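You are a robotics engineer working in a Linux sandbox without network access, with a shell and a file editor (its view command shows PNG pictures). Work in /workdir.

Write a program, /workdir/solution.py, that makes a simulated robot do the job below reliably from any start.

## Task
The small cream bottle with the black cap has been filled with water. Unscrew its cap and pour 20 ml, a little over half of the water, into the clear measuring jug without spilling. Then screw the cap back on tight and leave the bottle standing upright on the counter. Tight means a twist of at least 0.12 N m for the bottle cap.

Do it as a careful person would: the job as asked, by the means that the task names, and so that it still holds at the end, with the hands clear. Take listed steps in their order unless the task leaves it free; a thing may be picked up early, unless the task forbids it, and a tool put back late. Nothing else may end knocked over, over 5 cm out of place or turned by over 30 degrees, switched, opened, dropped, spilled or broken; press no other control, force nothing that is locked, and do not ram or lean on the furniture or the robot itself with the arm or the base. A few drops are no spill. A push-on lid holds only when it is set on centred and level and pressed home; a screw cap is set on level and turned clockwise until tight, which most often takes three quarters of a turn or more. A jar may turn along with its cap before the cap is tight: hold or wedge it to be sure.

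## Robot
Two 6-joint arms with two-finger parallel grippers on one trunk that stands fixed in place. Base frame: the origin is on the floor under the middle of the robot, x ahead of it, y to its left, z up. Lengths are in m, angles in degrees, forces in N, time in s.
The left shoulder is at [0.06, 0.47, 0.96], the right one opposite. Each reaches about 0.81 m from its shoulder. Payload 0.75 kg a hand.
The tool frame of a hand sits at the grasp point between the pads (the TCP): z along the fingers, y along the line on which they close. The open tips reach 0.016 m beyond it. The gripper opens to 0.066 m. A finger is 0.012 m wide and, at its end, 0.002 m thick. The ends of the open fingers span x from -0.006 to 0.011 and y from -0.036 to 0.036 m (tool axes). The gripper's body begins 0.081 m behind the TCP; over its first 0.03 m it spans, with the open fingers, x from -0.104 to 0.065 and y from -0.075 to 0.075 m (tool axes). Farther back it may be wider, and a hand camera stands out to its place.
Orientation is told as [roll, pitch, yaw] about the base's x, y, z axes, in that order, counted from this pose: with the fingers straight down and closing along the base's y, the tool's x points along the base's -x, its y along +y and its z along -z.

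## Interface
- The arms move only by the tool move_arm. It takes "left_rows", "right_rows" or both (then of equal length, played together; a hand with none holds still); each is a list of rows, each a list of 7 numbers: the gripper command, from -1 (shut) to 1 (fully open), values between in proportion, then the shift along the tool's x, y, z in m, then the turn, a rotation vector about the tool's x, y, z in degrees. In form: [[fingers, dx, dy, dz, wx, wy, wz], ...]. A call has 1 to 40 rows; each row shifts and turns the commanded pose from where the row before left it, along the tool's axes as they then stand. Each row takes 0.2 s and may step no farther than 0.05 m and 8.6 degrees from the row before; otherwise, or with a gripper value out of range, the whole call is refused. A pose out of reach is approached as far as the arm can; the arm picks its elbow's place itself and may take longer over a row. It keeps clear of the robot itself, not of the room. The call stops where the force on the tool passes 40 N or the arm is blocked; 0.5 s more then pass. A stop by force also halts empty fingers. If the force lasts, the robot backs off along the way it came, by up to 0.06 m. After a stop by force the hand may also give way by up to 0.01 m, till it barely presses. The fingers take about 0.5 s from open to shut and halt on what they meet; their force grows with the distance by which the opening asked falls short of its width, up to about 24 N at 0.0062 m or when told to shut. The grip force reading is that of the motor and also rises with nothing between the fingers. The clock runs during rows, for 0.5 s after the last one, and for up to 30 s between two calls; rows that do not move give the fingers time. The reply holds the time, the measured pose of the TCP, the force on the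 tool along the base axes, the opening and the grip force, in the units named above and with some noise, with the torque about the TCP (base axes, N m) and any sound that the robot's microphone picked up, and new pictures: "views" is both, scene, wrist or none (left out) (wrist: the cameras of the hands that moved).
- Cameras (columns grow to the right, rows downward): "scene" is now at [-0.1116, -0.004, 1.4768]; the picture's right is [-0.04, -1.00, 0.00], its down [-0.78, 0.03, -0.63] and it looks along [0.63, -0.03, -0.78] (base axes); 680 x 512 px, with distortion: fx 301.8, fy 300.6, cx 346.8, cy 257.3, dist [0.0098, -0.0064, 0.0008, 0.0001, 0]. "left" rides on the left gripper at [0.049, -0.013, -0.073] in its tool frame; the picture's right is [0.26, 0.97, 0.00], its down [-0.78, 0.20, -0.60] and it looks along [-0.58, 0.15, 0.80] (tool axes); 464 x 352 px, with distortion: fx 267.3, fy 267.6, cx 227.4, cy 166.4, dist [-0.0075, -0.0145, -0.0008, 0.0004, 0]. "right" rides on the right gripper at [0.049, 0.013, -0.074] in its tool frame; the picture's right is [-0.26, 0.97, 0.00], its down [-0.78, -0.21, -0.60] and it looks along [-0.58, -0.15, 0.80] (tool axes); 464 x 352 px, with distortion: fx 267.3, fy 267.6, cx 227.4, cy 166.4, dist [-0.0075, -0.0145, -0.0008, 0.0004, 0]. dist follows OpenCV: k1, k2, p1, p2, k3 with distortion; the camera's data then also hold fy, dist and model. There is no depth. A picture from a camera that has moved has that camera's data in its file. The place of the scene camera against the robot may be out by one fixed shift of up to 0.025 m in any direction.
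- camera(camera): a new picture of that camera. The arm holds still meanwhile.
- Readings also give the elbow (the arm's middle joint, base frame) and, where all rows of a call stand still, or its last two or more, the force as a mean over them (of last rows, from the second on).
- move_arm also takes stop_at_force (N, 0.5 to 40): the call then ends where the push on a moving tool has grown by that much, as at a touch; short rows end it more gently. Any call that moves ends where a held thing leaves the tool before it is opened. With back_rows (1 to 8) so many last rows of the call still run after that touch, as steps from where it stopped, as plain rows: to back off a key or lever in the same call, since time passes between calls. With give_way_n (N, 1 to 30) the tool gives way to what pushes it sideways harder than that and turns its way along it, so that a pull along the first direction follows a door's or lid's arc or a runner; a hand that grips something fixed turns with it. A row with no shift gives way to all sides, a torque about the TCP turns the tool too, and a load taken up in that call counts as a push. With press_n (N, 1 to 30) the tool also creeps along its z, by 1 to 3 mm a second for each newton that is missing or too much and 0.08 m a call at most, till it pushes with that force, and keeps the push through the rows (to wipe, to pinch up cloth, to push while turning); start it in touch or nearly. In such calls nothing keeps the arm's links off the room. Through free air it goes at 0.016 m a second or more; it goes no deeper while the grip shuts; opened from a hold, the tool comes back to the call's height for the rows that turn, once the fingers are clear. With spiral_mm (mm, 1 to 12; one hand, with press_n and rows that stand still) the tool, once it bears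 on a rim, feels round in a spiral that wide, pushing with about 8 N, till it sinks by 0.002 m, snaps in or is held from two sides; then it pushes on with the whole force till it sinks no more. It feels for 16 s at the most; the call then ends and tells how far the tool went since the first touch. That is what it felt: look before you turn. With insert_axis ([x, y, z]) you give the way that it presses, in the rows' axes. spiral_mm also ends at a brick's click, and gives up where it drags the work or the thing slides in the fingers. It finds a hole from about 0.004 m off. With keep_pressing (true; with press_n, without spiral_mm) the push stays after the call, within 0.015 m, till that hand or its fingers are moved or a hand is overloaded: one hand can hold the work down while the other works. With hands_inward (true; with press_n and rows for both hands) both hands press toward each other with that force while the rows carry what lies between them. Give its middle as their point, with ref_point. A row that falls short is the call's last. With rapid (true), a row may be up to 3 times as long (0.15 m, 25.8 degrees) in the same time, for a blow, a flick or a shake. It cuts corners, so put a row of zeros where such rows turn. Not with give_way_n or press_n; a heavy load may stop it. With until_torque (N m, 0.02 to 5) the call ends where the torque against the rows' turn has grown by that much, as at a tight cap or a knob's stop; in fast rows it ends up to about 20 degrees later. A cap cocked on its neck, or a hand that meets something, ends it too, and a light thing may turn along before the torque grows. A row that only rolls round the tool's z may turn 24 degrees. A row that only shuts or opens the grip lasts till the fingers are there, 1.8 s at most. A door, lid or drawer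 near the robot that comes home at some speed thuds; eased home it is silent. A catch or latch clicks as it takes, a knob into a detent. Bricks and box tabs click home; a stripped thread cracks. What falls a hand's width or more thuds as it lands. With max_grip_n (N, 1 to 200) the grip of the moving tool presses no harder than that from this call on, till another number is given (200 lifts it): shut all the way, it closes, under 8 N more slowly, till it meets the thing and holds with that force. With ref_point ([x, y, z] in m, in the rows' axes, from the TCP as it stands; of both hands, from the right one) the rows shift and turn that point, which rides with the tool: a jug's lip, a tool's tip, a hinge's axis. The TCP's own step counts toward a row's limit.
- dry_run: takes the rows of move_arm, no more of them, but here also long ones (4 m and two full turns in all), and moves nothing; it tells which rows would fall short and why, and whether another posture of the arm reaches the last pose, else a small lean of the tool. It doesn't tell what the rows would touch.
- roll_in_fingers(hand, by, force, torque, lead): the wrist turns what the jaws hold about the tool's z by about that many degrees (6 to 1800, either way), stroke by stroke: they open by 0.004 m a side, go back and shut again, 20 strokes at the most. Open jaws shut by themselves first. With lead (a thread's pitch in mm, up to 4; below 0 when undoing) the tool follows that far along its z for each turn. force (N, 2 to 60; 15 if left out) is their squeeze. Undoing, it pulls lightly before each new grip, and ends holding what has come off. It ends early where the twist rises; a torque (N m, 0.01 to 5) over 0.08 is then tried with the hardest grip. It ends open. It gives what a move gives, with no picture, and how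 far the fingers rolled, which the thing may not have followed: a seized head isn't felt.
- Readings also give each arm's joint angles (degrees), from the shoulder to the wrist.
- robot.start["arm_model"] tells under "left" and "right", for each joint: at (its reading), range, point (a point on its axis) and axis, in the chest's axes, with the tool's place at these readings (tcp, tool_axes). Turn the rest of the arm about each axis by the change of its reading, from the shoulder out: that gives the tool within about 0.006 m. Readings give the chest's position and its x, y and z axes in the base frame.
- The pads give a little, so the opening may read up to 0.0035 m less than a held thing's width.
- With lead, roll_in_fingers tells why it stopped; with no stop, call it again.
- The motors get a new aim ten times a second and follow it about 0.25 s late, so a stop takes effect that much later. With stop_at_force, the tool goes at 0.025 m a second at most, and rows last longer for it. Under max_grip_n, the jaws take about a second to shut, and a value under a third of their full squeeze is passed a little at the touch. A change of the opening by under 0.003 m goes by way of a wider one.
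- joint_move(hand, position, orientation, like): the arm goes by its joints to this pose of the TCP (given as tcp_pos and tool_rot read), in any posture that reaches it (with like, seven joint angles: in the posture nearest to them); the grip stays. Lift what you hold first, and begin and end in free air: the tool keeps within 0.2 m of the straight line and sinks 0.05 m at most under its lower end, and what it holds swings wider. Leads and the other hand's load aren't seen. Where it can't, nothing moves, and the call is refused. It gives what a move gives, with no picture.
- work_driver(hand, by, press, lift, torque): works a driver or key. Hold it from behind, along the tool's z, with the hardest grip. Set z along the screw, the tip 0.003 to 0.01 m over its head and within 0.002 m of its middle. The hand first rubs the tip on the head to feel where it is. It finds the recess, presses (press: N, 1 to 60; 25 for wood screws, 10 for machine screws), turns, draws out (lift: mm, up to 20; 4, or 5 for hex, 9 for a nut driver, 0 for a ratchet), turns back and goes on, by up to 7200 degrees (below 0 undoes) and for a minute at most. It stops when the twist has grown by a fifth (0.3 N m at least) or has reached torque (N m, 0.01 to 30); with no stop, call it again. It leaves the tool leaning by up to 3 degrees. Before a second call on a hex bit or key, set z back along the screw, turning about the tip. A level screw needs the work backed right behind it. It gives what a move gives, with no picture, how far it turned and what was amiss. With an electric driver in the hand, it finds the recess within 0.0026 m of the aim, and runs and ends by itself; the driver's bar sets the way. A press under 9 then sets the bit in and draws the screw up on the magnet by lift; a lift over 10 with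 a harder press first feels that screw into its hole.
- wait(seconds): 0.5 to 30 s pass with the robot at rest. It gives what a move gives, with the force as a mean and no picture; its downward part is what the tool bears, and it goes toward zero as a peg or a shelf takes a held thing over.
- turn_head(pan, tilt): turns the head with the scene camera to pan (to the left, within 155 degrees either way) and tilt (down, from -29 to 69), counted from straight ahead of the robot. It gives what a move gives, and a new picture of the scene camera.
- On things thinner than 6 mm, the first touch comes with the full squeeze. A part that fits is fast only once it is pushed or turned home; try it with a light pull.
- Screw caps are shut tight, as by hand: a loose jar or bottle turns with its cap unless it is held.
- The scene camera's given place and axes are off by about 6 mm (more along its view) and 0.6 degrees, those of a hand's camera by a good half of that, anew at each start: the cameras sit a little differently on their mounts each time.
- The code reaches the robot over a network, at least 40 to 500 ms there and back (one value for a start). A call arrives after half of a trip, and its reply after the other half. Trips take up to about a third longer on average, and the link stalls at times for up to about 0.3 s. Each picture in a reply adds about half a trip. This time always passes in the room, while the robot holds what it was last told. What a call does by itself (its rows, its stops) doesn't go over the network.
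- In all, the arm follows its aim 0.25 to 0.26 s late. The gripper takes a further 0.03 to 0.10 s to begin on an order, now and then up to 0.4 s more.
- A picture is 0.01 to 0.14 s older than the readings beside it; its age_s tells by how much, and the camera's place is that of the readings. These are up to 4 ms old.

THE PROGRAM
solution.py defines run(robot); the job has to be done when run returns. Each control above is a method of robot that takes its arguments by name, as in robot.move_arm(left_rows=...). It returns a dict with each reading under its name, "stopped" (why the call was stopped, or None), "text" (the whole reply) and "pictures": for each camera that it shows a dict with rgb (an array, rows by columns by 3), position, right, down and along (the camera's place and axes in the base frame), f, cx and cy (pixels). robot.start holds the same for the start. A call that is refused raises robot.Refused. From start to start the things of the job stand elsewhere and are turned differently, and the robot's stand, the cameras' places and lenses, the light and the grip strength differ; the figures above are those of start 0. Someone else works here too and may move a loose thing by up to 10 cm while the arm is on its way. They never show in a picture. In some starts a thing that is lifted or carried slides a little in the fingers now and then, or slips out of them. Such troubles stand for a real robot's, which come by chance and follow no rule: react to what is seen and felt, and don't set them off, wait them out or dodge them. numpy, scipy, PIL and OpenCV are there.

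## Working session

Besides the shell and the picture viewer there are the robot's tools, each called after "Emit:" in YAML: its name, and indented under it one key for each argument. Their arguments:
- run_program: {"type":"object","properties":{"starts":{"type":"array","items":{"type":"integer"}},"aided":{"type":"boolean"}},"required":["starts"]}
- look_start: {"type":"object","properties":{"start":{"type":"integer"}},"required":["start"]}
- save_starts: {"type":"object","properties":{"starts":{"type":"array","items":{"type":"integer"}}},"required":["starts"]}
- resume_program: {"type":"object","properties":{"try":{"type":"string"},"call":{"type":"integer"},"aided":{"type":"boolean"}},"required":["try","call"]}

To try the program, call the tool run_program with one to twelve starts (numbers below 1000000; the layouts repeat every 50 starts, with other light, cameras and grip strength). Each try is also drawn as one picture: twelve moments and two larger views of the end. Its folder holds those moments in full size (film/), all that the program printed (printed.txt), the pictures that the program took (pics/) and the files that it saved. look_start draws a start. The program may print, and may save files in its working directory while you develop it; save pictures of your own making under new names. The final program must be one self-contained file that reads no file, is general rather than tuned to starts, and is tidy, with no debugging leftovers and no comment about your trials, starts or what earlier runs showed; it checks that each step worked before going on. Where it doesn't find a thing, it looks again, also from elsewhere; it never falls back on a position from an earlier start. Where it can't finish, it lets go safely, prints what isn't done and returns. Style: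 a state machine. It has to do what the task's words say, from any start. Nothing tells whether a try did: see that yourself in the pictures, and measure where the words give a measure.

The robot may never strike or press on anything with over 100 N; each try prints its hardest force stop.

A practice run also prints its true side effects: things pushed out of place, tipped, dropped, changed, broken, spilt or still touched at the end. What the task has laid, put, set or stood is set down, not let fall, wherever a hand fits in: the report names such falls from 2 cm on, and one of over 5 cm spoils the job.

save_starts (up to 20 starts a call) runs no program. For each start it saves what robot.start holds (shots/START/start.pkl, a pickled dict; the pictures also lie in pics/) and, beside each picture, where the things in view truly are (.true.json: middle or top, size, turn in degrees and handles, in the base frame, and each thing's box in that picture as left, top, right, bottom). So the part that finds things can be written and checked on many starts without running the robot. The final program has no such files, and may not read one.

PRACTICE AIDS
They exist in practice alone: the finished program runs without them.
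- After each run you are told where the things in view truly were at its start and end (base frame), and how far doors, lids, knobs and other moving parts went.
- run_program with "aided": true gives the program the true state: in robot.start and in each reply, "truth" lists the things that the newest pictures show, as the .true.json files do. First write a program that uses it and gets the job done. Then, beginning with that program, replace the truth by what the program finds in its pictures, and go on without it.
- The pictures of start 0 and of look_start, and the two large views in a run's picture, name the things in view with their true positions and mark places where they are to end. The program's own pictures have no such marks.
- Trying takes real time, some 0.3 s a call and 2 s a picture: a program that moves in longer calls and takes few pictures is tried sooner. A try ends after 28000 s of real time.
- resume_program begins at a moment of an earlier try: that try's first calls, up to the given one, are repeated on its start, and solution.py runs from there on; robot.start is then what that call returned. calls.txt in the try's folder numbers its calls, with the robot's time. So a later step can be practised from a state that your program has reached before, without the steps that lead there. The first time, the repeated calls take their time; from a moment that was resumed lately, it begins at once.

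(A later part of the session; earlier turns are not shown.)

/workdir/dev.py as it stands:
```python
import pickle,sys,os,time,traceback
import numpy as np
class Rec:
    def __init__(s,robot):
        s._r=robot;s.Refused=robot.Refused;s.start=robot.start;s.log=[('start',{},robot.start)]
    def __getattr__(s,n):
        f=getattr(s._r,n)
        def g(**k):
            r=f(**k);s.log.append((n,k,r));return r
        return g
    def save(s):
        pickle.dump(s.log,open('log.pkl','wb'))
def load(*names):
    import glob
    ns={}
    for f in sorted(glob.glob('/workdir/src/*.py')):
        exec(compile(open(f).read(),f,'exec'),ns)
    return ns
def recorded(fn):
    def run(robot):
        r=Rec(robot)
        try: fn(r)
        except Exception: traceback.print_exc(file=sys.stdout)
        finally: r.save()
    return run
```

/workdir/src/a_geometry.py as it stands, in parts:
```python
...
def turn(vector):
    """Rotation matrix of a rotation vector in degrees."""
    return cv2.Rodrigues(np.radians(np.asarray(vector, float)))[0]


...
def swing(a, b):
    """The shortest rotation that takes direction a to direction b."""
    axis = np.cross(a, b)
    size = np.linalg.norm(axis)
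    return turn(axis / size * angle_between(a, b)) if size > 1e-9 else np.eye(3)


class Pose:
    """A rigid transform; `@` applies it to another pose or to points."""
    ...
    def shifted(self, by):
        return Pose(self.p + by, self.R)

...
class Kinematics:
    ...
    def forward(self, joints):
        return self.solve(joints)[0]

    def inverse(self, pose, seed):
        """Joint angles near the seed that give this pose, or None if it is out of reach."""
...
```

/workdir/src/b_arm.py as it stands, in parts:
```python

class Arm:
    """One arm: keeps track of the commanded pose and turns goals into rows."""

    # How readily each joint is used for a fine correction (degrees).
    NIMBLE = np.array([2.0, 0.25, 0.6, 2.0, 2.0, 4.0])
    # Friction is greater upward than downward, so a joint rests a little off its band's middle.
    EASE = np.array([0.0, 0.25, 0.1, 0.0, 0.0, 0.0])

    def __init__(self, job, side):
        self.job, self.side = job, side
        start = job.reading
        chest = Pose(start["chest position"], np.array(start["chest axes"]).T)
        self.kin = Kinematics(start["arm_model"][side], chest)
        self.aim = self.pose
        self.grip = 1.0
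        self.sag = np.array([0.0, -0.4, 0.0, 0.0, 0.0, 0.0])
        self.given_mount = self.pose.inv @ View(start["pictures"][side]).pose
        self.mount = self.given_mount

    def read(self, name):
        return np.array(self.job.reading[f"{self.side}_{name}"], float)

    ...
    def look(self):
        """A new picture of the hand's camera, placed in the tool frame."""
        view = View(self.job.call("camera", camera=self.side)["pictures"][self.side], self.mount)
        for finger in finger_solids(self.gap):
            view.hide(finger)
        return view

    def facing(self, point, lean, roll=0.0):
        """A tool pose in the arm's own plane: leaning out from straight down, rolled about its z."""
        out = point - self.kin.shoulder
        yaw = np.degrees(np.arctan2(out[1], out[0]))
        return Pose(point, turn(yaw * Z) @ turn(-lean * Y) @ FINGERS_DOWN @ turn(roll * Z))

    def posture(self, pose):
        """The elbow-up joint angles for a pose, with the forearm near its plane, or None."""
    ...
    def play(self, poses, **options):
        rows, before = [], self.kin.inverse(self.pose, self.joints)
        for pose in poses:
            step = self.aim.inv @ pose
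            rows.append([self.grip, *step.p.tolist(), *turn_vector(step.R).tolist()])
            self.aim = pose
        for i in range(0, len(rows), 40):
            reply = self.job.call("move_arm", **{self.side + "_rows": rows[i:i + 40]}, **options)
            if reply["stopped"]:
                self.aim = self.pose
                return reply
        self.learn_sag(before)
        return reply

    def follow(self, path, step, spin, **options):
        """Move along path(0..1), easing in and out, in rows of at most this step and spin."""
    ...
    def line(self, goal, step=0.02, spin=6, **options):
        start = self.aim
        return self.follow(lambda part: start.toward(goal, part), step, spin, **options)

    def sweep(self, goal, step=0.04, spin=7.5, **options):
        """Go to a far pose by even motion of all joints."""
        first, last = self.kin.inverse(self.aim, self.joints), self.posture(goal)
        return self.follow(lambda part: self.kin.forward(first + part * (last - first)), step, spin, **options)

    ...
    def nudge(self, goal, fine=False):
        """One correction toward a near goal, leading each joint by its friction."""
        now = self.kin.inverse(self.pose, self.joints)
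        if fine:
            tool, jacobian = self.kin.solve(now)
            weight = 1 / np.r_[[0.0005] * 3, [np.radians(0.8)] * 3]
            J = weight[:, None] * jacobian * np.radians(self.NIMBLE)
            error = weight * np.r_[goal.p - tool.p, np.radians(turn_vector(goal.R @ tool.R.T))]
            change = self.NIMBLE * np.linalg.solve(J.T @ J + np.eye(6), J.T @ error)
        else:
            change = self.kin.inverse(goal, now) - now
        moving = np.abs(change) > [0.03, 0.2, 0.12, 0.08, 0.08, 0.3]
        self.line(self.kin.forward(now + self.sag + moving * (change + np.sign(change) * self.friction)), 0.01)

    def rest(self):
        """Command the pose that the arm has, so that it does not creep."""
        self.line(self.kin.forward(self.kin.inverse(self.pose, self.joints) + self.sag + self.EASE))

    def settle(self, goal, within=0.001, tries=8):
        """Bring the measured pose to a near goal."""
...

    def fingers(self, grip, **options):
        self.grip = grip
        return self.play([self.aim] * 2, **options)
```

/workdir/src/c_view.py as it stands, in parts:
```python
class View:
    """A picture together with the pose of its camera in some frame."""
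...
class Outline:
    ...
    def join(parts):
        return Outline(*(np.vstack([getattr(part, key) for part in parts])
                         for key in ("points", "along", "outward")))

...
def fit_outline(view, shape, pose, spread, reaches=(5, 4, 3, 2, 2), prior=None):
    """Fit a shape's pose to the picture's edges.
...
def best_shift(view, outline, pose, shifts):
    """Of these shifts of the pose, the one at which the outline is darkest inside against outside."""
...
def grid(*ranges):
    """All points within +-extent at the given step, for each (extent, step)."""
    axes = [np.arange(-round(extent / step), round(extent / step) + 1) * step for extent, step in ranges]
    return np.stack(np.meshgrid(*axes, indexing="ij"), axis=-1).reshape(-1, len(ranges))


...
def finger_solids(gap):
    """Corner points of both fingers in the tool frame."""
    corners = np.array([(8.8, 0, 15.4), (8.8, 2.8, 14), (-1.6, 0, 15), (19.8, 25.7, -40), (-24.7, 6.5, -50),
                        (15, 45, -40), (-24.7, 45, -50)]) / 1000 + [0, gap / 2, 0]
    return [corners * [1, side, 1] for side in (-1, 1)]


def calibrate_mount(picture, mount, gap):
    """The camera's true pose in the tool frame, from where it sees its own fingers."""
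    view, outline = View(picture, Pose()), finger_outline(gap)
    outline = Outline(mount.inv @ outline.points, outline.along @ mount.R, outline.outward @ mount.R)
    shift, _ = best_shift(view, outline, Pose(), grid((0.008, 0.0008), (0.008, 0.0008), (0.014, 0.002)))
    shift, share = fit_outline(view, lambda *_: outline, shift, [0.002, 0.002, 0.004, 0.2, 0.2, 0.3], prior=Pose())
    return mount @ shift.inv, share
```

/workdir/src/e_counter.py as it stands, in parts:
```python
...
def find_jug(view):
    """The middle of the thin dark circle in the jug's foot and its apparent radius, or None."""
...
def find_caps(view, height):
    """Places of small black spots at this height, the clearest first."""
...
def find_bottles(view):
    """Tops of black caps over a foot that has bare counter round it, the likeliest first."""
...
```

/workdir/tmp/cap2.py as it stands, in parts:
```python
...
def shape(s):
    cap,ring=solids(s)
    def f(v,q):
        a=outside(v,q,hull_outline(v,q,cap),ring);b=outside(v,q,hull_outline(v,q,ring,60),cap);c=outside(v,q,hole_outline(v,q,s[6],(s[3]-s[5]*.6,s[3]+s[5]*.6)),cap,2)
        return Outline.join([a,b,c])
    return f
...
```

```bash
cd /workdir; python - <<'E'
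s=open('src/b_arm.py').read()
s=s.replace('''class Arm:
''','''class Setback(Exception):
    """A step did not work."""


class Arm:
''')
s=s.replace('''    def facing(self, point, lean, roll=0.0):
        """A tool pose in the arm's own plane: leaning out from straight down, rolled about its z."""
        out = point - self.kin.shoulder
        yaw = np.degrees(np.arctan2(out[1], out[0]))
        return Pose(point, turn(yaw * Z) @ turn(-lean * Y) @ FINGERS_DOWN @ turn(roll * Z))
''','''    def facing(self, point, lean, yaw=0.0):
        """A tool pose that leans out from straight down, turned by yaw out of the arm's own plane."""
        out = point - self.kin.shoulder
        heading = np.degrees(np.arctan2(out[1], out[0])) + yaw
        return Pose(point, turn(heading * Z) @ turn(-lean * Y) @ FINGERS_DOWN)

    def reaches(self, pose):
        """Whether the arm takes this pose without being stretched out."""
        return np.linalg.norm(pose.p - 0.2 * pose.axis - self.kin.shoulder) < 0.58 and self.posture(pose) is not None

    def near(self, pose):
        """The joint angles for a pose near the present one."""
        joints = self.kin.inverse(pose, self.joints)
        if joints is None:
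            raise Setback(f"a pose is out of the {self.side} arm's reach")
        return joints
''')
s=s.replace('''        first, last = self.kin.inverse(self.aim, self.joints), self.posture(goal)
''','''        first, last = self.near(self.aim), self.posture(goal)
        if last is None:
            raise Setback(f"a pose is out of the {self.side} arm's reach")
        last = last + self.sag
''')
s=s.replace("now = self.kin.inverse(self.pose, self.joints)\n        if fine","now = self.near(self.pose)\n        if fine").replace("change = self.kin.inverse(goal, now) - now","change = self.near(goal) - now").replace("self.kin.forward(self.kin.inverse(self.pose, self.joints) + self.sag + self.EASE)","self.kin.forward(self.near(self.pose) + self.sag + self.EASE)")
s=s.replace("rows, before = [], self.kin.inverse(self.pose, self.joints)","rows, before = [], self.near(self.pose)")
s=s.replace('''    def fingers(self, grip, **options):
        self.grip = grip
        return self.play([self.aim] * 2, **options)''','''    def go(self, goal, within=0.002, step=0.015):
        """Move in a straight line to a goal for the measured pose."""
        if np.linalg.norm(goal.p - self.pose.p) > 0.02:
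            self.line(self.kin.forward(self.near(goal) + self.sag), step)
        return self.settle(goal, within)

    def roll(self, by, spin=16, **options):
        """Turn the last joint alone."""
        start = self.aim
        return self.follow(lambda part: start @ Pose(R=turn(part * by * Z)), 0.01, spin, **options)

    def fingers(self, opening, **options):
        """Set the opening in m; 0 grips with the full force."""
        self.grip = min(1.0, 2 * opening / 0.066 - 1)
        return self.play([self.aim] * 2, **options)''')
s=s.replace('''        self.given_mount = self.pose.inv @ View(start["pictures"][side]).pose
        self.mount = self.given_mount
''','''        self.given_mount = self.mount = self.pose.inv @ View(start["pictures"][side]).pose
''')
s=s.replace('''    def facing(''','''    def calibrate(self):
        """Find where the hand's camera really sits; the fingers have to be open and empty."""
        mount, share = calibrate_mount(self.look().picture, self.given_mount, self.gap)
        if share > self.mount_share:
            self.mount, self.mount_share = mount, share

    def facing(''').replace("        self.grip = 1.0\n","        self.grip, self.mount_share = 1.0, 0.4\n")
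open('src/b_arm.py','w').write(s)
E
cat > src/g_job.py <<'E'


CAP_MIDDLE = np.array([0, 0, -0.0075])
HAND_OVER = np.array([0.285, 0.185, 1.11])
BODY_GRIP = np.array([0, 0, -0.053])


def track(view, shape, pose, reach, tilt=4.0):
    """Fit a shape that lies within reach of this pose; gives its pose and the share of it found."""
    if reach:
        step = max(0.001, reach / 25)
        shifts = grid((reach, step), (reach, step), (0.7 * reach, 4 * step)) @ view.pose.R.T
        pose, _ = best_shift(view, shape(view, pose), pose, shifts)
    return fit_outline(view, shape, pose, [0.01, 0.01, 0.01, tilt, tilt, 0.01], (5, 4, 3, 3, 2, 2))


class Job:
    def __init__(self, robot):
        self.robot, self.reading = robot, dict(robot.start)
        self.left, self.right = Arm(self, "left"), Arm(self, "right")
        self.jug = self.bottle = self.style = None

    def call(self, name, **arguments):
        reply = getattr(self.robot, name)(**arguments)
        self.reading.update(reply)
        return reply

    def note(self, *what):
        pass

    def scene(self, pan, tilt):
        return View(self.call("turn_head", pan=pan, tilt=tilt)["pictures"]["scene"])

    def park(self, arm):
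        arm.sweep(arm.facing(arm.kin.shoulder + [0.22, 0, 0.19], 0))

    def prepare(self):
        for arm in (self.left, self.right):
            self.park(arm)
            arm.calibrate()
        return "survey"

    def survey(self):
        view = self.scene(0, 50)
        foot, radius = find_jug(view)
        self.jug = view.pose.p + (foot - view.pose.p) * JUG_FOOT / radius
        self.jug[2] = COUNTER
        self.bottle = Pose(find_bottles(view)[0][0])
        self.note("survey", self.jug, self.bottle.p)
        return "pick_up"

    def cap_grasp(self, cap, lean, yaw):
        """The left tool's pose for gripping a cap that stands at this pose."""
        plain = self.left.facing(cap @ CAP_MIDDLE, lean, yaw)
        return Pose(plain.p, swing(Z, cap.axis) @ plain.R) @ Pose([0, 0, -0.009])

    def choose_style(self, cap):
        """The lean and yaw that reach the cap with least ado, and keep the fingers off the jug."""
        fingers = np.vstack([*finger_solids(0.05), [(0.065, 0, -0.081), (0.03, 0.075, -0.081), (0.03, -0.075, -0.081)]])
        styles = []
        for lean in (0, 20, 30, 40, 50):
            for yaw in (0, -20, 20, -40, 40, -60, 60)[:5 if lean else 7]:
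                points = self.cap_grasp(cap, lean, yaw) @ fingers
                low = points[points[:, 2] < COUNTER + JUG_HEIGHT + 0.02]
                room = np.linalg.norm((low - self.jug)[:, :2], axis=1).min()
                styles.append((lean + abs(yaw) / 5 + 1500 * max(0, 0.135 - room), lean, yaw))
        for _, lean, yaw in sorted(styles):
            grasp = self.cap_grasp(cap, lean, yaw)
            if self.left.reaches(grasp) and self.left.reaches(grasp.shifted(0.06 * Z)):
                return lean, yaw
        raise Setback("the bottle is out of reach")

    def see_cap(self, cap, reach, tilt=4.0):
        """Where the left camera sees the shut cap, given where it should be."""
        view, tool = self.left.look(), self.left.pose
        pose, share = track(view, shut_outline, tool.inv @ cap, reach, tilt)
        self.note("cap", pose.p * 1000, pose.axis, share)
        if share < 0.5:
            raise Setback("the cap is not where it was")
        return tool @ pose

    def pick_up(self):
        hand, cap = self.left, self.bottle
        self.style = self.choose_style(cap)
        hand.sweep(self.cap_grasp(cap, *self.style) @ Pose([0, 0, -0.10]))
        hand.fingers(0.05)
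        view = View(hand.look().picture, hand.pose @ hand.mount)
        fits = [track(view, shut_outline, Pose(top), 0.02) for top, _ in find_caps(view, cap.p[2])[:4]
                if np.linalg.norm(top - cap.p) < 0.16]
        self.note("fits", [(f[0].p, f[1]) for f in fits])
        cap = max(fits, key=lambda fit: fit[1])[0]
        self.style = self.choose_style(cap)
        self.note("style", self.style)
        for back, within in ((0.07, 0.004), (0.03, 0.002), (0.0, 0.0015)):
            hand.go(self.cap_grasp(cap, *self.style) @ Pose([0, 0, -back]), within)
            cap = self.see_cap(cap, 0.012)
        self.bottle = cap
        self.cap_in_hand = hand.pose.inv @ cap
        hand.fingers(0)
        self.note("gripped", hand.gap)
        hand.line(hand.aim.shifted(0.05 * Z), 0.01)
        self.cap_in_hand = hand.pose.inv @ self.see_cap(hand.pose @ self.cap_in_hand, 0)
        return "carry"

    def carry(self):
        hand = self.left
        hand.sweep(self.cap_grasp(Pose(HAND_OVER), self.style[0], 0), 0.025)
        return "hand_over"
E
cat > exp.py <<'E'
import dev,pickle,sys
globals().update(dev.load())
np.set_printoptions(precision=4,suppress=True,linewidth=200)
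KEEP=('aim','grip','sag','mount','mount_share')
def plain(x):
    if isinstance(x,Pose): return ('Pose',x.p.copy(),x.R.copy())
    if isinstance(x,np.ndarray): return x.copy()
    if isinstance(x,list): return [plain(y) for y in x]
    return x
def unplain(x):
    if isinstance(x,list): return [unplain(y) for y in x]
    return Pose(x[1],x[2]) if isinstance(x,tuple) and len(x)==3 and isinstance(x[0],str) and x[0]=='Pose' else x
def fmt(x):
    if isinstance(x,(float,np.floating)): return f'{x:.4g}'
    if isinstance(x,(list,tuple)): return '('+' '.join(fmt(y) for y in x)+')'
    if isinstance(x,np.ndarray): return '['+' '.join(f'{y:.1f}' if np.abs(x).max()>3 else f'{y:.3f}' for y in x.ravel())+']'
    if isinstance(x,Pose): return fmt(x.p*1000)+fmt(x.axis)
    return str(x)
class Dev(Job):
    def call(s,n,**k):
        r=Job.call(s,n,**k)
        r['aims']={a.side:(a.aim.p,a.aim.R) for a in (s.left,s.right)}
        r['mounts']={a.side:(a.mount.p,a.mount.R) for a in (s.left,s.right)}
        if r['stopped']: print(len(s.robot.log)-1,n,'STOP',r['stopped'])
        w=[l for l in words(r) if not l.startswith(('time','taken','left joints','right joints','stopped'))]
        if w: print(len(s.robot.log)-1,'WORDS',w)
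        return r
    def note(s,*w): print(len(s.robot.log)-1,*[fmt(x) for x in w])
    def mark(s,name):
        s.robot.log[-1][2]['job']=({k:plain(v) for k,v in vars(s).items() if k not in ('robot','reading','left','right') and not isinstance(v,View)},{a.side:{k:plain(getattr(a,k)) for k in KEEP} for a in (s.left,s.right)})
        s.say('== '+name)
    def truth(s): return {t['name']:t for t in s.reading.get('truth',[])}
    def say(s,tag):
        print(len(s.robot.log)-1,tag,'t',s.reading['time'],*[f"{a.side[0]} {fmt(a.pose.p)} {a.gap}" for a in (s.left,s.right)],*[fmt((t['name'][:7],np.array(t['centre']),t.get('tilt'),t.get('yaw'))) for t in s.reading.get('truth',[]) if 'bottle' in t['name'] or 'jug' in t['name']])
def resumed(robot,run,i,cls=Dev):
    Lg=pickle.load(open(f'/workdir/runs/{run}/log.pkl','rb'))
    st=dict(Lg[0][2])
    for n,k,r in Lg[1:i+1]: st.update(r)
    st.update({k:v for k,v in robot.start.items() if k.startswith(('left_','right_'))})
    robot.start=Lg[0][2];j=cls(robot);j.reading=st;robot.log[:]=Lg[:i+1]
    a,b=st['job']
    for k,v in a.items(): setattr(j,k,unplain(v))
    for A in (j.left,j.right):
        for k,v in b[A.side].items(): setattr(A,k,unplain(v))
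    return j
def quiet(): sys.stdout=open('out.txt','w',buffering=1)
def words(r): return [l for l in r['text'].split('\n') if not l.startswith(('left_','right_','chest','head'))]
E
cat > solution.py <<'E'
import sys;sys.path.insert(0,'/workdir')
from exp import *
@dev.recorded
def run(robot):
    quiet()
    j=Dev(robot);L,R=j.left,j.right
    s='prepare'
    while s!='hand_over': s=getattr(j,s)();j.mark(s)
    L.settle(j.cap_grasp(Pose(HAND_OVER),j.style[0],0),.003)
    if not j.style[0]: L.roll(40)
    b=L.pose@j.cap_in_hand
    g=R.facing(b@BODY_GRIP,90)
    R.sweep(g@Pose([-.01,0,-.11]));R.settle(g@Pose([-.01,0,-.11]),.003)
    for back in (.08,.05):
        v=R.look();q,sh=track(v,shut_outline,R.pose.inv@b,.035,3);j.note('side',q,sh);j.say('')
        b=R.pose@q;g=R.facing(b.p+BODY_GRIP,90);R.go(g@Pose([0,0,-back]),.003)
    R.look();j.mark('rolls')
    if not j.style[0]:
        L.roll(-200)
        for k in range(8):
            R.look();j.say('roll');
            if k<7: L.roll(45)
E
```

```text
(no output)
```

Emit:
run_program:
  starts: [0,1,3,4,5,6,8,11,13,18,22,23]
  aided: true

```text
start 0: the program ran to its end; ended at 74 s after 53 calls; force stops 0; side effects: gel/cap is still touched; picture: runs/016_start0/film.png
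truly, at the start (base frame, m): shower gel bottle middle [0.241, 0.228, 0.845], turned 97.0 degrees; measuring jug middle [0.298, -0.219, 0.872], turned 107.0 degrees; bottle cap middle [0.241, 0.228, 0.886], turned 97.0 degrees
truly, at the end (base frame, m): shower gel bottle middle [0.284, 0.179, 1.065], turned -56.0 degrees; measuring jug middle [0.298, -0.219, 0.872], turned 107.0 degrees; bottle cap middle [0.284, 0.18, 1.106], turned -56.0 degrees

start 1: the program ran to its end; ended at 94 s after 58 calls; force stops 0; side effects: gel/cap is still touched; picture: runs/016_start1/film.png
truly, at the start (base frame, m): shower gel bottle middle [0.475, 0.162, 0.845], turned -165.0 degrees; measuring jug middle [0.378, -0.26, 0.872], turned 55.0 degrees; bottle cap middle [0.475, 0.162, 0.886], turned -165.0 degrees
truly, at the end (base frame, m): shower gel bottle middle [0.286, 0.178, 1.063], turned 25.0 degrees; measuring jug middle [0.378, -0.26, 0.872], turned 55.0 degrees; bottle cap middle [0.285, 0.179, 1.104], turned 25.0 degrees
truly, parts that move: basin stopper slides from 0 (shut) to 13 (open) mm: 13 at the start, 13 to 13 on the way, 13 at the end

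start 3: the program ran to its end; ended at 90 s after 54 calls; force stops 0; side effects: gel/cap is still touched; picture: runs/016_start3/film.png
truly, at the start (base frame, m): shower gel bottle middle [0.477, 0.129, 0.845], turned -114.0 degrees; measuring jug middle [0.36, -0.007, 0.872], turned 134.0 degrees; bottle cap middle [0.477, 0.129, 0.886], turned -114.0 degrees
truly, at the end (base frame, m): shower gel bottle middle [0.289, 0.188, 1.063], turned 20.0 degrees; measuring jug middle [0.36, -0.007, 0.872], turned 134.0 degrees; bottle cap middle [0.288, 0.185, 1.104], turned 20.0 degrees
truly, parts that move: basin stopper slides from 0 (shut) to 13 (open) mm: 13 at the start, 13 to 13 on the way, 13 at the end

start 4: the program ran to its end; ended at 96 s after 57 calls; force stops 0; side effects: gel/cap is still touched; picture: runs/016_start4/film.png
truly, at the start (base frame, m): shower gel bottle middle [0.418, 0.109, 0.845], turned 123.0 degrees; measuring jug middle [0.406, -0.043, 0.872], turned 109.0 degrees; bottle cap middle [0.418, 0.109, 0.886], turned 123.0 degrees
truly, at the end (base frame, m): shower gel bottle middle [0.295, 0.188, 1.063], turned 4.0 degrees; measuring jug middle [0.406, -0.043, 0.872], turned 109.0 degrees; bottle cap middle [0.294, 0.186, 1.104], turned 4.0 degrees

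start 5: the program ran to its end; ended at 67 s after 40 calls; force stops 0; side effects: gel/cap is still touched; picture: runs/016_start5/film.png
truly, at the start (base frame, m): shower gel bottle middle [0.496, 0.012, 0.845], turned -160.0 degrees; measuring jug middle [0.509, -0.359, 0.872], turned 88.0 degrees; bottle cap middle [0.496, 0.012, 0.886], turned -160.0 degrees
truly, at the end (base frame, m): shower gel bottle middle [0.289, 0.185, 1.059], turned -163.0 degrees; measuring jug middle [0.509, -0.359, 0.872], turned 88.0 degrees; bottle cap middle [0.286, 0.185, 1.1], turned -163.0 degrees

start 6: the program ran to its end; ended at 76 s after 54 calls; force stops 0; side effects: gel/cap is still touched; picture: runs/016_start6/film.png
truly, at the start (base frame, m): shower gel bottle middle [0.328, 0.206, 0.845], turned -133.0 degrees; measuring jug middle [0.414, 0.003, 0.872], turned 154.0 degrees; bottle cap middle [0.328, 0.206, 0.886], turned -133.0 degrees
truly, at the end (base frame, m): shower gel bottle middle [0.28, 0.189, 1.063], turned 63.0 degrees; measuring jug middle [0.414, 0.003, 0.872], turned 154.0 degrees; bottle cap middle [0.284, 0.189, 1.104], turned 63.0 degrees

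start 8: the program ran to its end; ended at 31 s after 12 calls; force stops 0; side effects: none; picture: runs/016_start8/film.png
truly, at the start (base frame, m): shower gel bottle middle [0.358, 0.046, 0.845], turned -62.0 degrees; measuring jug middle [0.378, -0.153, 0.872], turned 144.0 degrees; bottle cap middle [0.358, 0.046, 0.886], turned -62.0 degrees
truly, at the end (base frame, m): shower gel bottle middle [0.358, 0.046, 0.845], turned -62.0 degrees; measuring jug middle [0.378, -0.153, 0.872], turned 144.0 degrees; bottle cap middle [0.358, 0.046, 0.886], turned -62.0 degrees; cleaning cloth middle [0.686, -0.246, 0.818]; basin stopper middle [0.853, 0.127, 0.669], slid to 0.013 (shut 0.0, open 0.013); round tray middle [0.692, -0.245, 0.815], turned -90.0 degrees
truly, parts that move: basin stopper slides from 0 (shut) to 13 (open) mm: 13 at the start, 13 to 13 on the way, 13 at the end

start 11: the program ran to its end; ended at 67 s after 39 calls; force stops 0; side effects: gel/cap is still touched; picture: runs/016_start11/film.png
truly, at the start (base frame, m): shower gel bottle middle [0.279, 0.017, 0.845], turned 106.0 degrees; measuring jug middle [0.383, -0.063, 0.872], turned -82.0 degrees; bottle cap middle [0.279, 0.017, 0.886], turned 106.0 degrees
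truly, at the end (base frame, m): shower gel bottle middle [0.28, 0.174, 1.07], turned 97.0 degrees; measuring jug middle [0.383, -0.063, 0.872], turned -82.0 degrees; bottle cap middle [0.28, 0.176, 1.111], turned 97.0 degrees
truly, parts that move: towel ring turns from 0 (shut) to 100 (open) degrees: 0 at the start, 0 to 0 on the way, 0 at the end

start 13: the program ran to its end; ended at 95 s after 62 calls; force stops 0; side effects: gel/cap is still touched; picture: runs/016_start13/film.png
truly, at the start (base frame, m): shower gel bottle middle [0.273, 0.272, 0.845], turned 98.0 degrees; measuring jug middle [0.384, -0.207, 0.872], turned 105.0 degrees; bottle cap middle [0.273, 0.272, 0.886], turned 98.0 degrees
truly, at the end (base frame, m): shower gel bottle middle [0.285, 0.186, 1.062], turned -62.0 degrees; measuring jug middle [0.384, -0.207, 0.872], turned 105.0 degrees; bottle cap middle [0.286, 0.185, 1.103], turned -62.0 degrees

start 18: the program ran to its end; ended at 99 s after 54 calls; force stops 0; side effects: gel/cap is still touched; picture: runs/016_start18/film.png
truly, at the start (base frame, m): shower gel bottle middle [0.427, 0.289, 0.845], turned -13.0 degrees; measuring jug middle [0.487, -0.128, 0.872], turned 112.0 degrees; bottle cap middle [0.427, 0.289, 0.886], turned -13.0 degrees
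truly, at the end (base frame, m): shower gel bottle middle [0.278, 0.184, 1.064], turned 163.0 degrees; measuring jug middle [0.487, -0.128, 0.872], turned 112.0 degrees; bottle cap middle [0.281, 0.185, 1.105], turned 163.0 degrees

start 22: the program ran to its end; ended at 75 s after 55 calls; force stops 0; side effects: gel/cap is still touched; picture: runs/016_start22/film.png
truly, at the start (base frame, m): shower gel bottle middle [0.297, 0.176, 0.845], turned 54.0 degrees; measuring jug middle [0.389, 0.007, 0.872], turned -72.0 degrees; bottle cap middle [0.297, 0.176, 0.886], turned 54.0 degrees
truly, at the end (base frame, m): shower gel bottle middle [0.281, 0.185, 1.063], turned -103.0 degrees; measuring jug middle [0.389, 0.007, 0.872], turned -72.0 degrees; bottle cap middle [0.283, 0.186, 1.104], turned -103.0 degrees

start 23: the program ran to its end; ended at 79 s after 54 calls; force stops 0; side effects: gel/cap is still touched; picture: runs/016_start23/film.png
truly, at the start (base frame, m): shower gel bottle middle [0.357, 0.128, 0.845], turned -37.0 degrees; measuring jug middle [0.535, -0.054, 0.872], turned -167.0 degrees; bottle cap middle [0.357, 0.128, 0.886], turned -37.0 degrees
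truly, at the end (base frame, m): shower gel bottle middle [0.265, 0.188, 1.068], turned 163.0 degrees; measuring jug middle [0.535, -0.054, 0.872], turned -167.0 degrees; bottle cap middle [0.278, 0.185, 1.106], turned 163.0 degrees
```

```bash
cd /workdir && ls && wc -l src/*.py *.py && cat src/a_geometry.py src/b_arm.py
```

```text
__pycache__
dev.py
exp.py
pics
runs
shots
solution.py
src
start0
tmp
tools_l.py
tools_m.py
  103 src/a_geometry.py
  178 src/b_arm.py
  183 src/c_view.py
   60 src/d_shapes.py
   92 src/e_counter.py
  108 src/g_job.py
   25 dev.py
   47 exp.py
   22 solution.py
   38 tools_l.py
   11 tools_m.py
  867 total
import cv2
import numpy as np
from scipy.ndimage import map_coordinates
from scipy.optimize import minimize
from scipy.spatial.transform import Rotation

X, Y, Z = np.eye(3)
FINGERS_DOWN = np.diag([-1.0, 1.0, -1.0])


def unit(v):
    return v / np.linalg.norm(v, axis=-1, keepdims=True)


def turn(vector):
    """Rotation matrix of a rotation vector in degrees."""
    return cv2.Rodrigues(np.radians(np.asarray(vector, float)))[0]


def turn_vector(matrix):
    return Rotation.from_matrix(matrix).as_rotvec(degrees=True)


def angle_between(a, b):
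    return np.degrees(np.arctan2(np.linalg.norm(np.cross(a, b)), a @ b))


def swing(a, b):
    """The shortest rotation that takes direction a to direction b."""
    axis = np.cross(a, b)
    size = np.linalg.norm(axis)
    return turn(axis / size * angle_between(a, b)) if size > 1e-9 else np.eye(3)


class Pose:
    """A rigid transform; `@` applies it to another pose or to points."""

    def __init__(self, p=(0, 0, 0), R=np.eye(3)):
        self.p, self.R = np.array(p, float), np.array(R, float)

    def __matmul__(self, other):
        if isinstance(other, Pose):
            return Pose(self.p + self.R @ other.p, self.R @ other.R)
        return np.asarray(other) @ self.R.T + self.p

    @property
    def inv(self):
        return Pose(-self.R.T @ self.p, self.R.T)

    @property
    def axis(self):
        return self.R[:, 2]

    def shifted(self, by):
        return Pose(self.p + by, self.R)

    def toward(self, other, part):
        spin = turn_vector(self.R.T @ other.R)
        return Pose(self.p + part * (other.p - self.p), self.R @ turn(part * spin))


class Kinematics:
    """Forward and inverse kinematics of one arm, from the robot's own arm model."""

    JOINTS = [0, 1, 3, 4, 5, 6]

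    def __init__(self, model, chest):
        def pick(key):
            return np.array(model[key], float)[self.JOINTS]

        self.zero, self.limits = pick("at"), pick("range")
        self.points, self.axes = chest @ pick("point"), unit(pick("axis") @ chest.R.T)
        tool_axes = Rotation.from_matrix(np.array(model["tool_axes"]).T).as_matrix()
        self.tool = chest @ Pose(model["tcp"], tool_axes)
        self.shoulder = self.points[1]

    def solve(self, joints):
        """The tool's pose and the Jacobian (m and rad per rad) at these joint angles."""
        chain, points, axes = Pose(), [], []
        for point, axis, angle in zip(self.points, self.axes, joints - self.zero):
            points.append(chain @ point)
            axes.append(chain.R @ axis)
            R = turn(axis * angle)
            chain = chain @ Pose(point - R @ point, R)
        tool = chain @ self.tool
        return tool, np.hstack([np.cross(axes, tool.p - np.array(points)), axes]).T

    def forward(self, joints):
        return self.solve(joints)[0]

    def inverse(self, pose, seed):
        """Joint angles near the seed that give this pose, or None if it is out of reach."""
        joints = np.array(seed, float)
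        weight = np.array([1, 1, 1, 0.2, 0.2, 0.2])
        for _ in range(60):
            tool, jacobian = self.solve(joints)
            error = weight * np.r_[pose.p - tool.p, np.radians(turn_vector(pose.R @ tool.R.T))]
            if np.linalg.norm(error) < 2e-5:
                break
            J = weight[:, None] * jacobian
            step = np.degrees(np.linalg.solve(J.T @ J + 2e-5 * np.eye(6), J.T @ error))
            joints = np.clip(joints + step * min(1, 20 / np.abs(step).max()), *self.limits.T)
        return joints if np.linalg.norm(error) < 1e-3 else None


class Setback(Exception):
    """A step did not work."""


class Arm:
    """One arm: keeps track of the commanded pose and turns goals into rows."""

    # How readily each joint is used for a fine correction (degrees).
    NIMBLE = np.array([2.0, 0.25, 0.6, 2.0, 2.0, 4.0])
    # Friction is greater upward than downward, so a joint rests a little off its band's middle.
    EASE = np.array([0.0, 0.25, 0.1, 0.0, 0.0, 0.0])

    def __init__(self, job, side):
        self.job, self.side = job, side
        start = job.reading
        chest = Pose(start["chest position"], np.array(start["chest axes"]).T)
        self.kin = Kinematics(start["arm_model"][side], chest)
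        self.aim = self.pose
        self.grip, self.mount_share = 1.0, 0.4
        self.sag = np.array([0.0, -0.4, 0.0, 0.0, 0.0, 0.0])
        self.given_mount = self.mount = self.pose.inv @ View(start["pictures"][side]).pose

    def read(self, name):
        return np.array(self.job.reading[f"{self.side}_{name}"], float)

    @property
    def pose(self):
        R = Rotation.from_euler("xyz", self.read("tool_rot"), degrees=True).as_matrix()
        return Pose(self.read("tcp_pos"), R @ FINGERS_DOWN)

    @property
    def joints(self):
        return self.read("joint angles")[Kinematics.JOINTS]

    @property
    def gap(self):
        return float(self.read("finger_gap"))

    def look(self):
        """A new picture of the hand's camera, placed in the tool frame."""
        view = View(self.job.call("camera", camera=self.side)["pictures"][self.side], self.mount)
        for finger in finger_solids(self.gap):
            view.hide(finger)
        return view

    def calibrate(self):
        """Find where the hand's camera really sits; the fingers have to be open and empty."""
        mount, share = calibrate_mount(self.look().picture, self.given_mount, self.gap)
        if share > self.mount_share:
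            self.mount, self.mount_share = mount, share

    def facing(self, point, lean, yaw=0.0):
        """A tool pose that leans out from straight down, turned by yaw out of the arm's own plane."""
        out = point - self.kin.shoulder
        heading = np.degrees(np.arctan2(out[1], out[0])) + yaw
        return Pose(point, turn(heading * Z) @ turn(-lean * Y) @ FINGERS_DOWN)

    def reaches(self, pose):
        """Whether the arm takes this pose without being stretched out."""
        return np.linalg.norm(pose.p - 0.2 * pose.axis - self.kin.shoulder) < 0.58 and self.posture(pose) is not None

    def near(self, pose):
        """The joint angles for a pose near the present one."""
        joints = self.kin.inverse(pose, self.joints)
        if joints is None:
            raise Setback(f"a pose is out of the {self.side} arm's reach")
        return joints

    def posture(self, pose):
        """The elbow-up joint angles for a pose, with the forearm near its plane, or None."""
        wrist = pose.p - 0.2 * pose.axis - self.kin.shoulder
        heading = np.degrees(np.arctan2(wrist[1], wrist[0]))
        plain = self.facing(pose.p, angle_between(pose.axis, -Z))
        roll = turn_vector(plain.R.T @ pose.R)[2]
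        sign = self.kin.axes[0, 2]
        lean = angle_between(pose.axis, -Z)
        for seed_roll in (roll, -roll):
            joints = self.kin.inverse(pose, [sign * heading, 10, 90, 0, 80 - 1.2 * lean, -sign * seed_roll])
            if joints is not None and abs(joints[3]) < 80:
                return joints
        return None

    def play(self, poses, **options):
        rows, before = [], self.near(self.pose)
        for pose in poses:
            step = self.aim.inv @ pose
            rows.append([self.grip, *step.p.tolist(), *turn_vector(step.R).tolist()])
            self.aim = pose
        for i in range(0, len(rows), 40):
            reply = self.job.call("move_arm", **{self.side + "_rows": rows[i:i + 40]}, **options)
            if reply["stopped"]:
                self.aim = self.pose
                return reply
        self.learn_sag(before)
        return reply

    def follow(self, path, step, spin, **options):
        """Move along path(0..1), easing in and out, in rows of at most this step and spin."""
        samples = [path(part) for part in np.linspace(0, 1, 13)]
        moves = [a.inv @ b for a, b in zip(samples, samples[1:])]
        need = 12 * max(max(np.linalg.norm(m.p) / step, np.linalg.norm(turn_vector(m.R)) / spin) for m in moves)
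        count = int(np.ceil(need)) + (3 if need > 2 else 1)
        speed = np.minimum(np.minimum(np.arange(count), np.arange(count)[::-1]) + 1, 3)
        poses = [path(part) for part in np.cumsum(speed) / speed.sum()]
        return self.play(poses + poses[-1:], **options)

    def line(self, goal, step=0.02, spin=6, **options):
        start = self.aim
        return self.follow(lambda part: start.toward(goal, part), step, spin, **options)

    def sweep(self, goal, step=0.04, spin=7.5, **options):
        """Go to a far pose by even motion of all joints."""
        first, last = self.near(self.aim), self.posture(goal)
        if last is None:
            raise Setback(f"a pose is out of the {self.side} arm's reach")
        last = last + self.sag
        return self.follow(lambda part: self.kin.forward(first + part * (last - first)), step, spin, **options)

    @property
    def friction(self):
        """By how many degrees each joint trails its command."""
        stretch = np.linalg.norm((self.pose.p - self.kin.shoulder)[:2])
        return np.array([0.14, np.interp(stretch, [0.33, 0.6], [0.85, 1.2]), 0.42, 0.14, 0.18, 0.15])

    def learn_sag(self, before):
        """Update the steady part of the gap between command and joint, after a free move."""
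        now, aimed = (self.kin.inverse(pose, self.joints) for pose in (self.pose, self.aim))
        if now is not None and aimed is not None:
            lead, moved, friction = aimed - now, now - before, self.friction
            self.sag = np.where(np.abs(moved) > 0.3, lead - np.sign(moved) * friction,
                                np.clip(self.sag, lead - friction, lead + friction))

    def nudge(self, goal, fine=False):
        """One correction toward a near goal, leading each joint by its friction."""
        now = self.near(self.pose)
        if fine:
            tool, jacobian = self.kin.solve(now)
            weight = 1 / np.r_[[0.0005] * 3, [np.radians(0.8)] * 3]
            J = weight[:, None] * jacobian * np.radians(self.NIMBLE)
            error = weight * np.r_[goal.p - tool.p, np.radians(turn_vector(goal.R @ tool.R.T))]
            change = self.NIMBLE * np.linalg.solve(J.T @ J + np.eye(6), J.T @ error)
        else:
            change = self.near(goal) - now
        moving = np.abs(change) > [0.03, 0.2, 0.12, 0.08, 0.08, 0.3]
        self.line(self.kin.forward(now + self.sag + moving * (change + np.sign(change) * self.friction)), 0.01)

    def rest(self):
        """Command the pose that the arm has, so that it does not creep."""
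        self.line(self.kin.forward(self.near(self.pose) + self.sag + self.EASE))

    def settle(self, goal, within=0.001, tries=8):
        """Bring the measured pose to a near goal."""
        for attempt in range(tries):
            miss = self.pose.inv @ goal
            off, askew = np.linalg.norm(miss.p), np.linalg.norm(turn_vector(miss.R))
            if off < within and askew < 1.2:
                break
            self.nudge(goal, fine=off < 0.003 and askew < 1.2)
        self.rest()
        return attempt, off, askew

    def go(self, goal, within=0.002, step=0.015):
        """Move in a straight line to a goal for the measured pose."""
        if np.linalg.norm(goal.p - self.pose.p) > 0.02:
            self.line(self.kin.forward(self.near(goal) + self.sag), step)
        return self.settle(goal, within)

    def roll(self, by, spin=16, **options):
        """Turn the last joint alone."""
        start = self.aim
        return self.follow(lambda part: start @ Pose(R=turn(part * by * Z)), 0.01, spin, **options)

    def fingers(self, opening, **options):
        """Set the opening in m; 0 grips with the full force."""
        self.grip = min(1.0, 2 * opening / 0.066 - 1)
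        return self.play([self.aim] * 2, **options)
```

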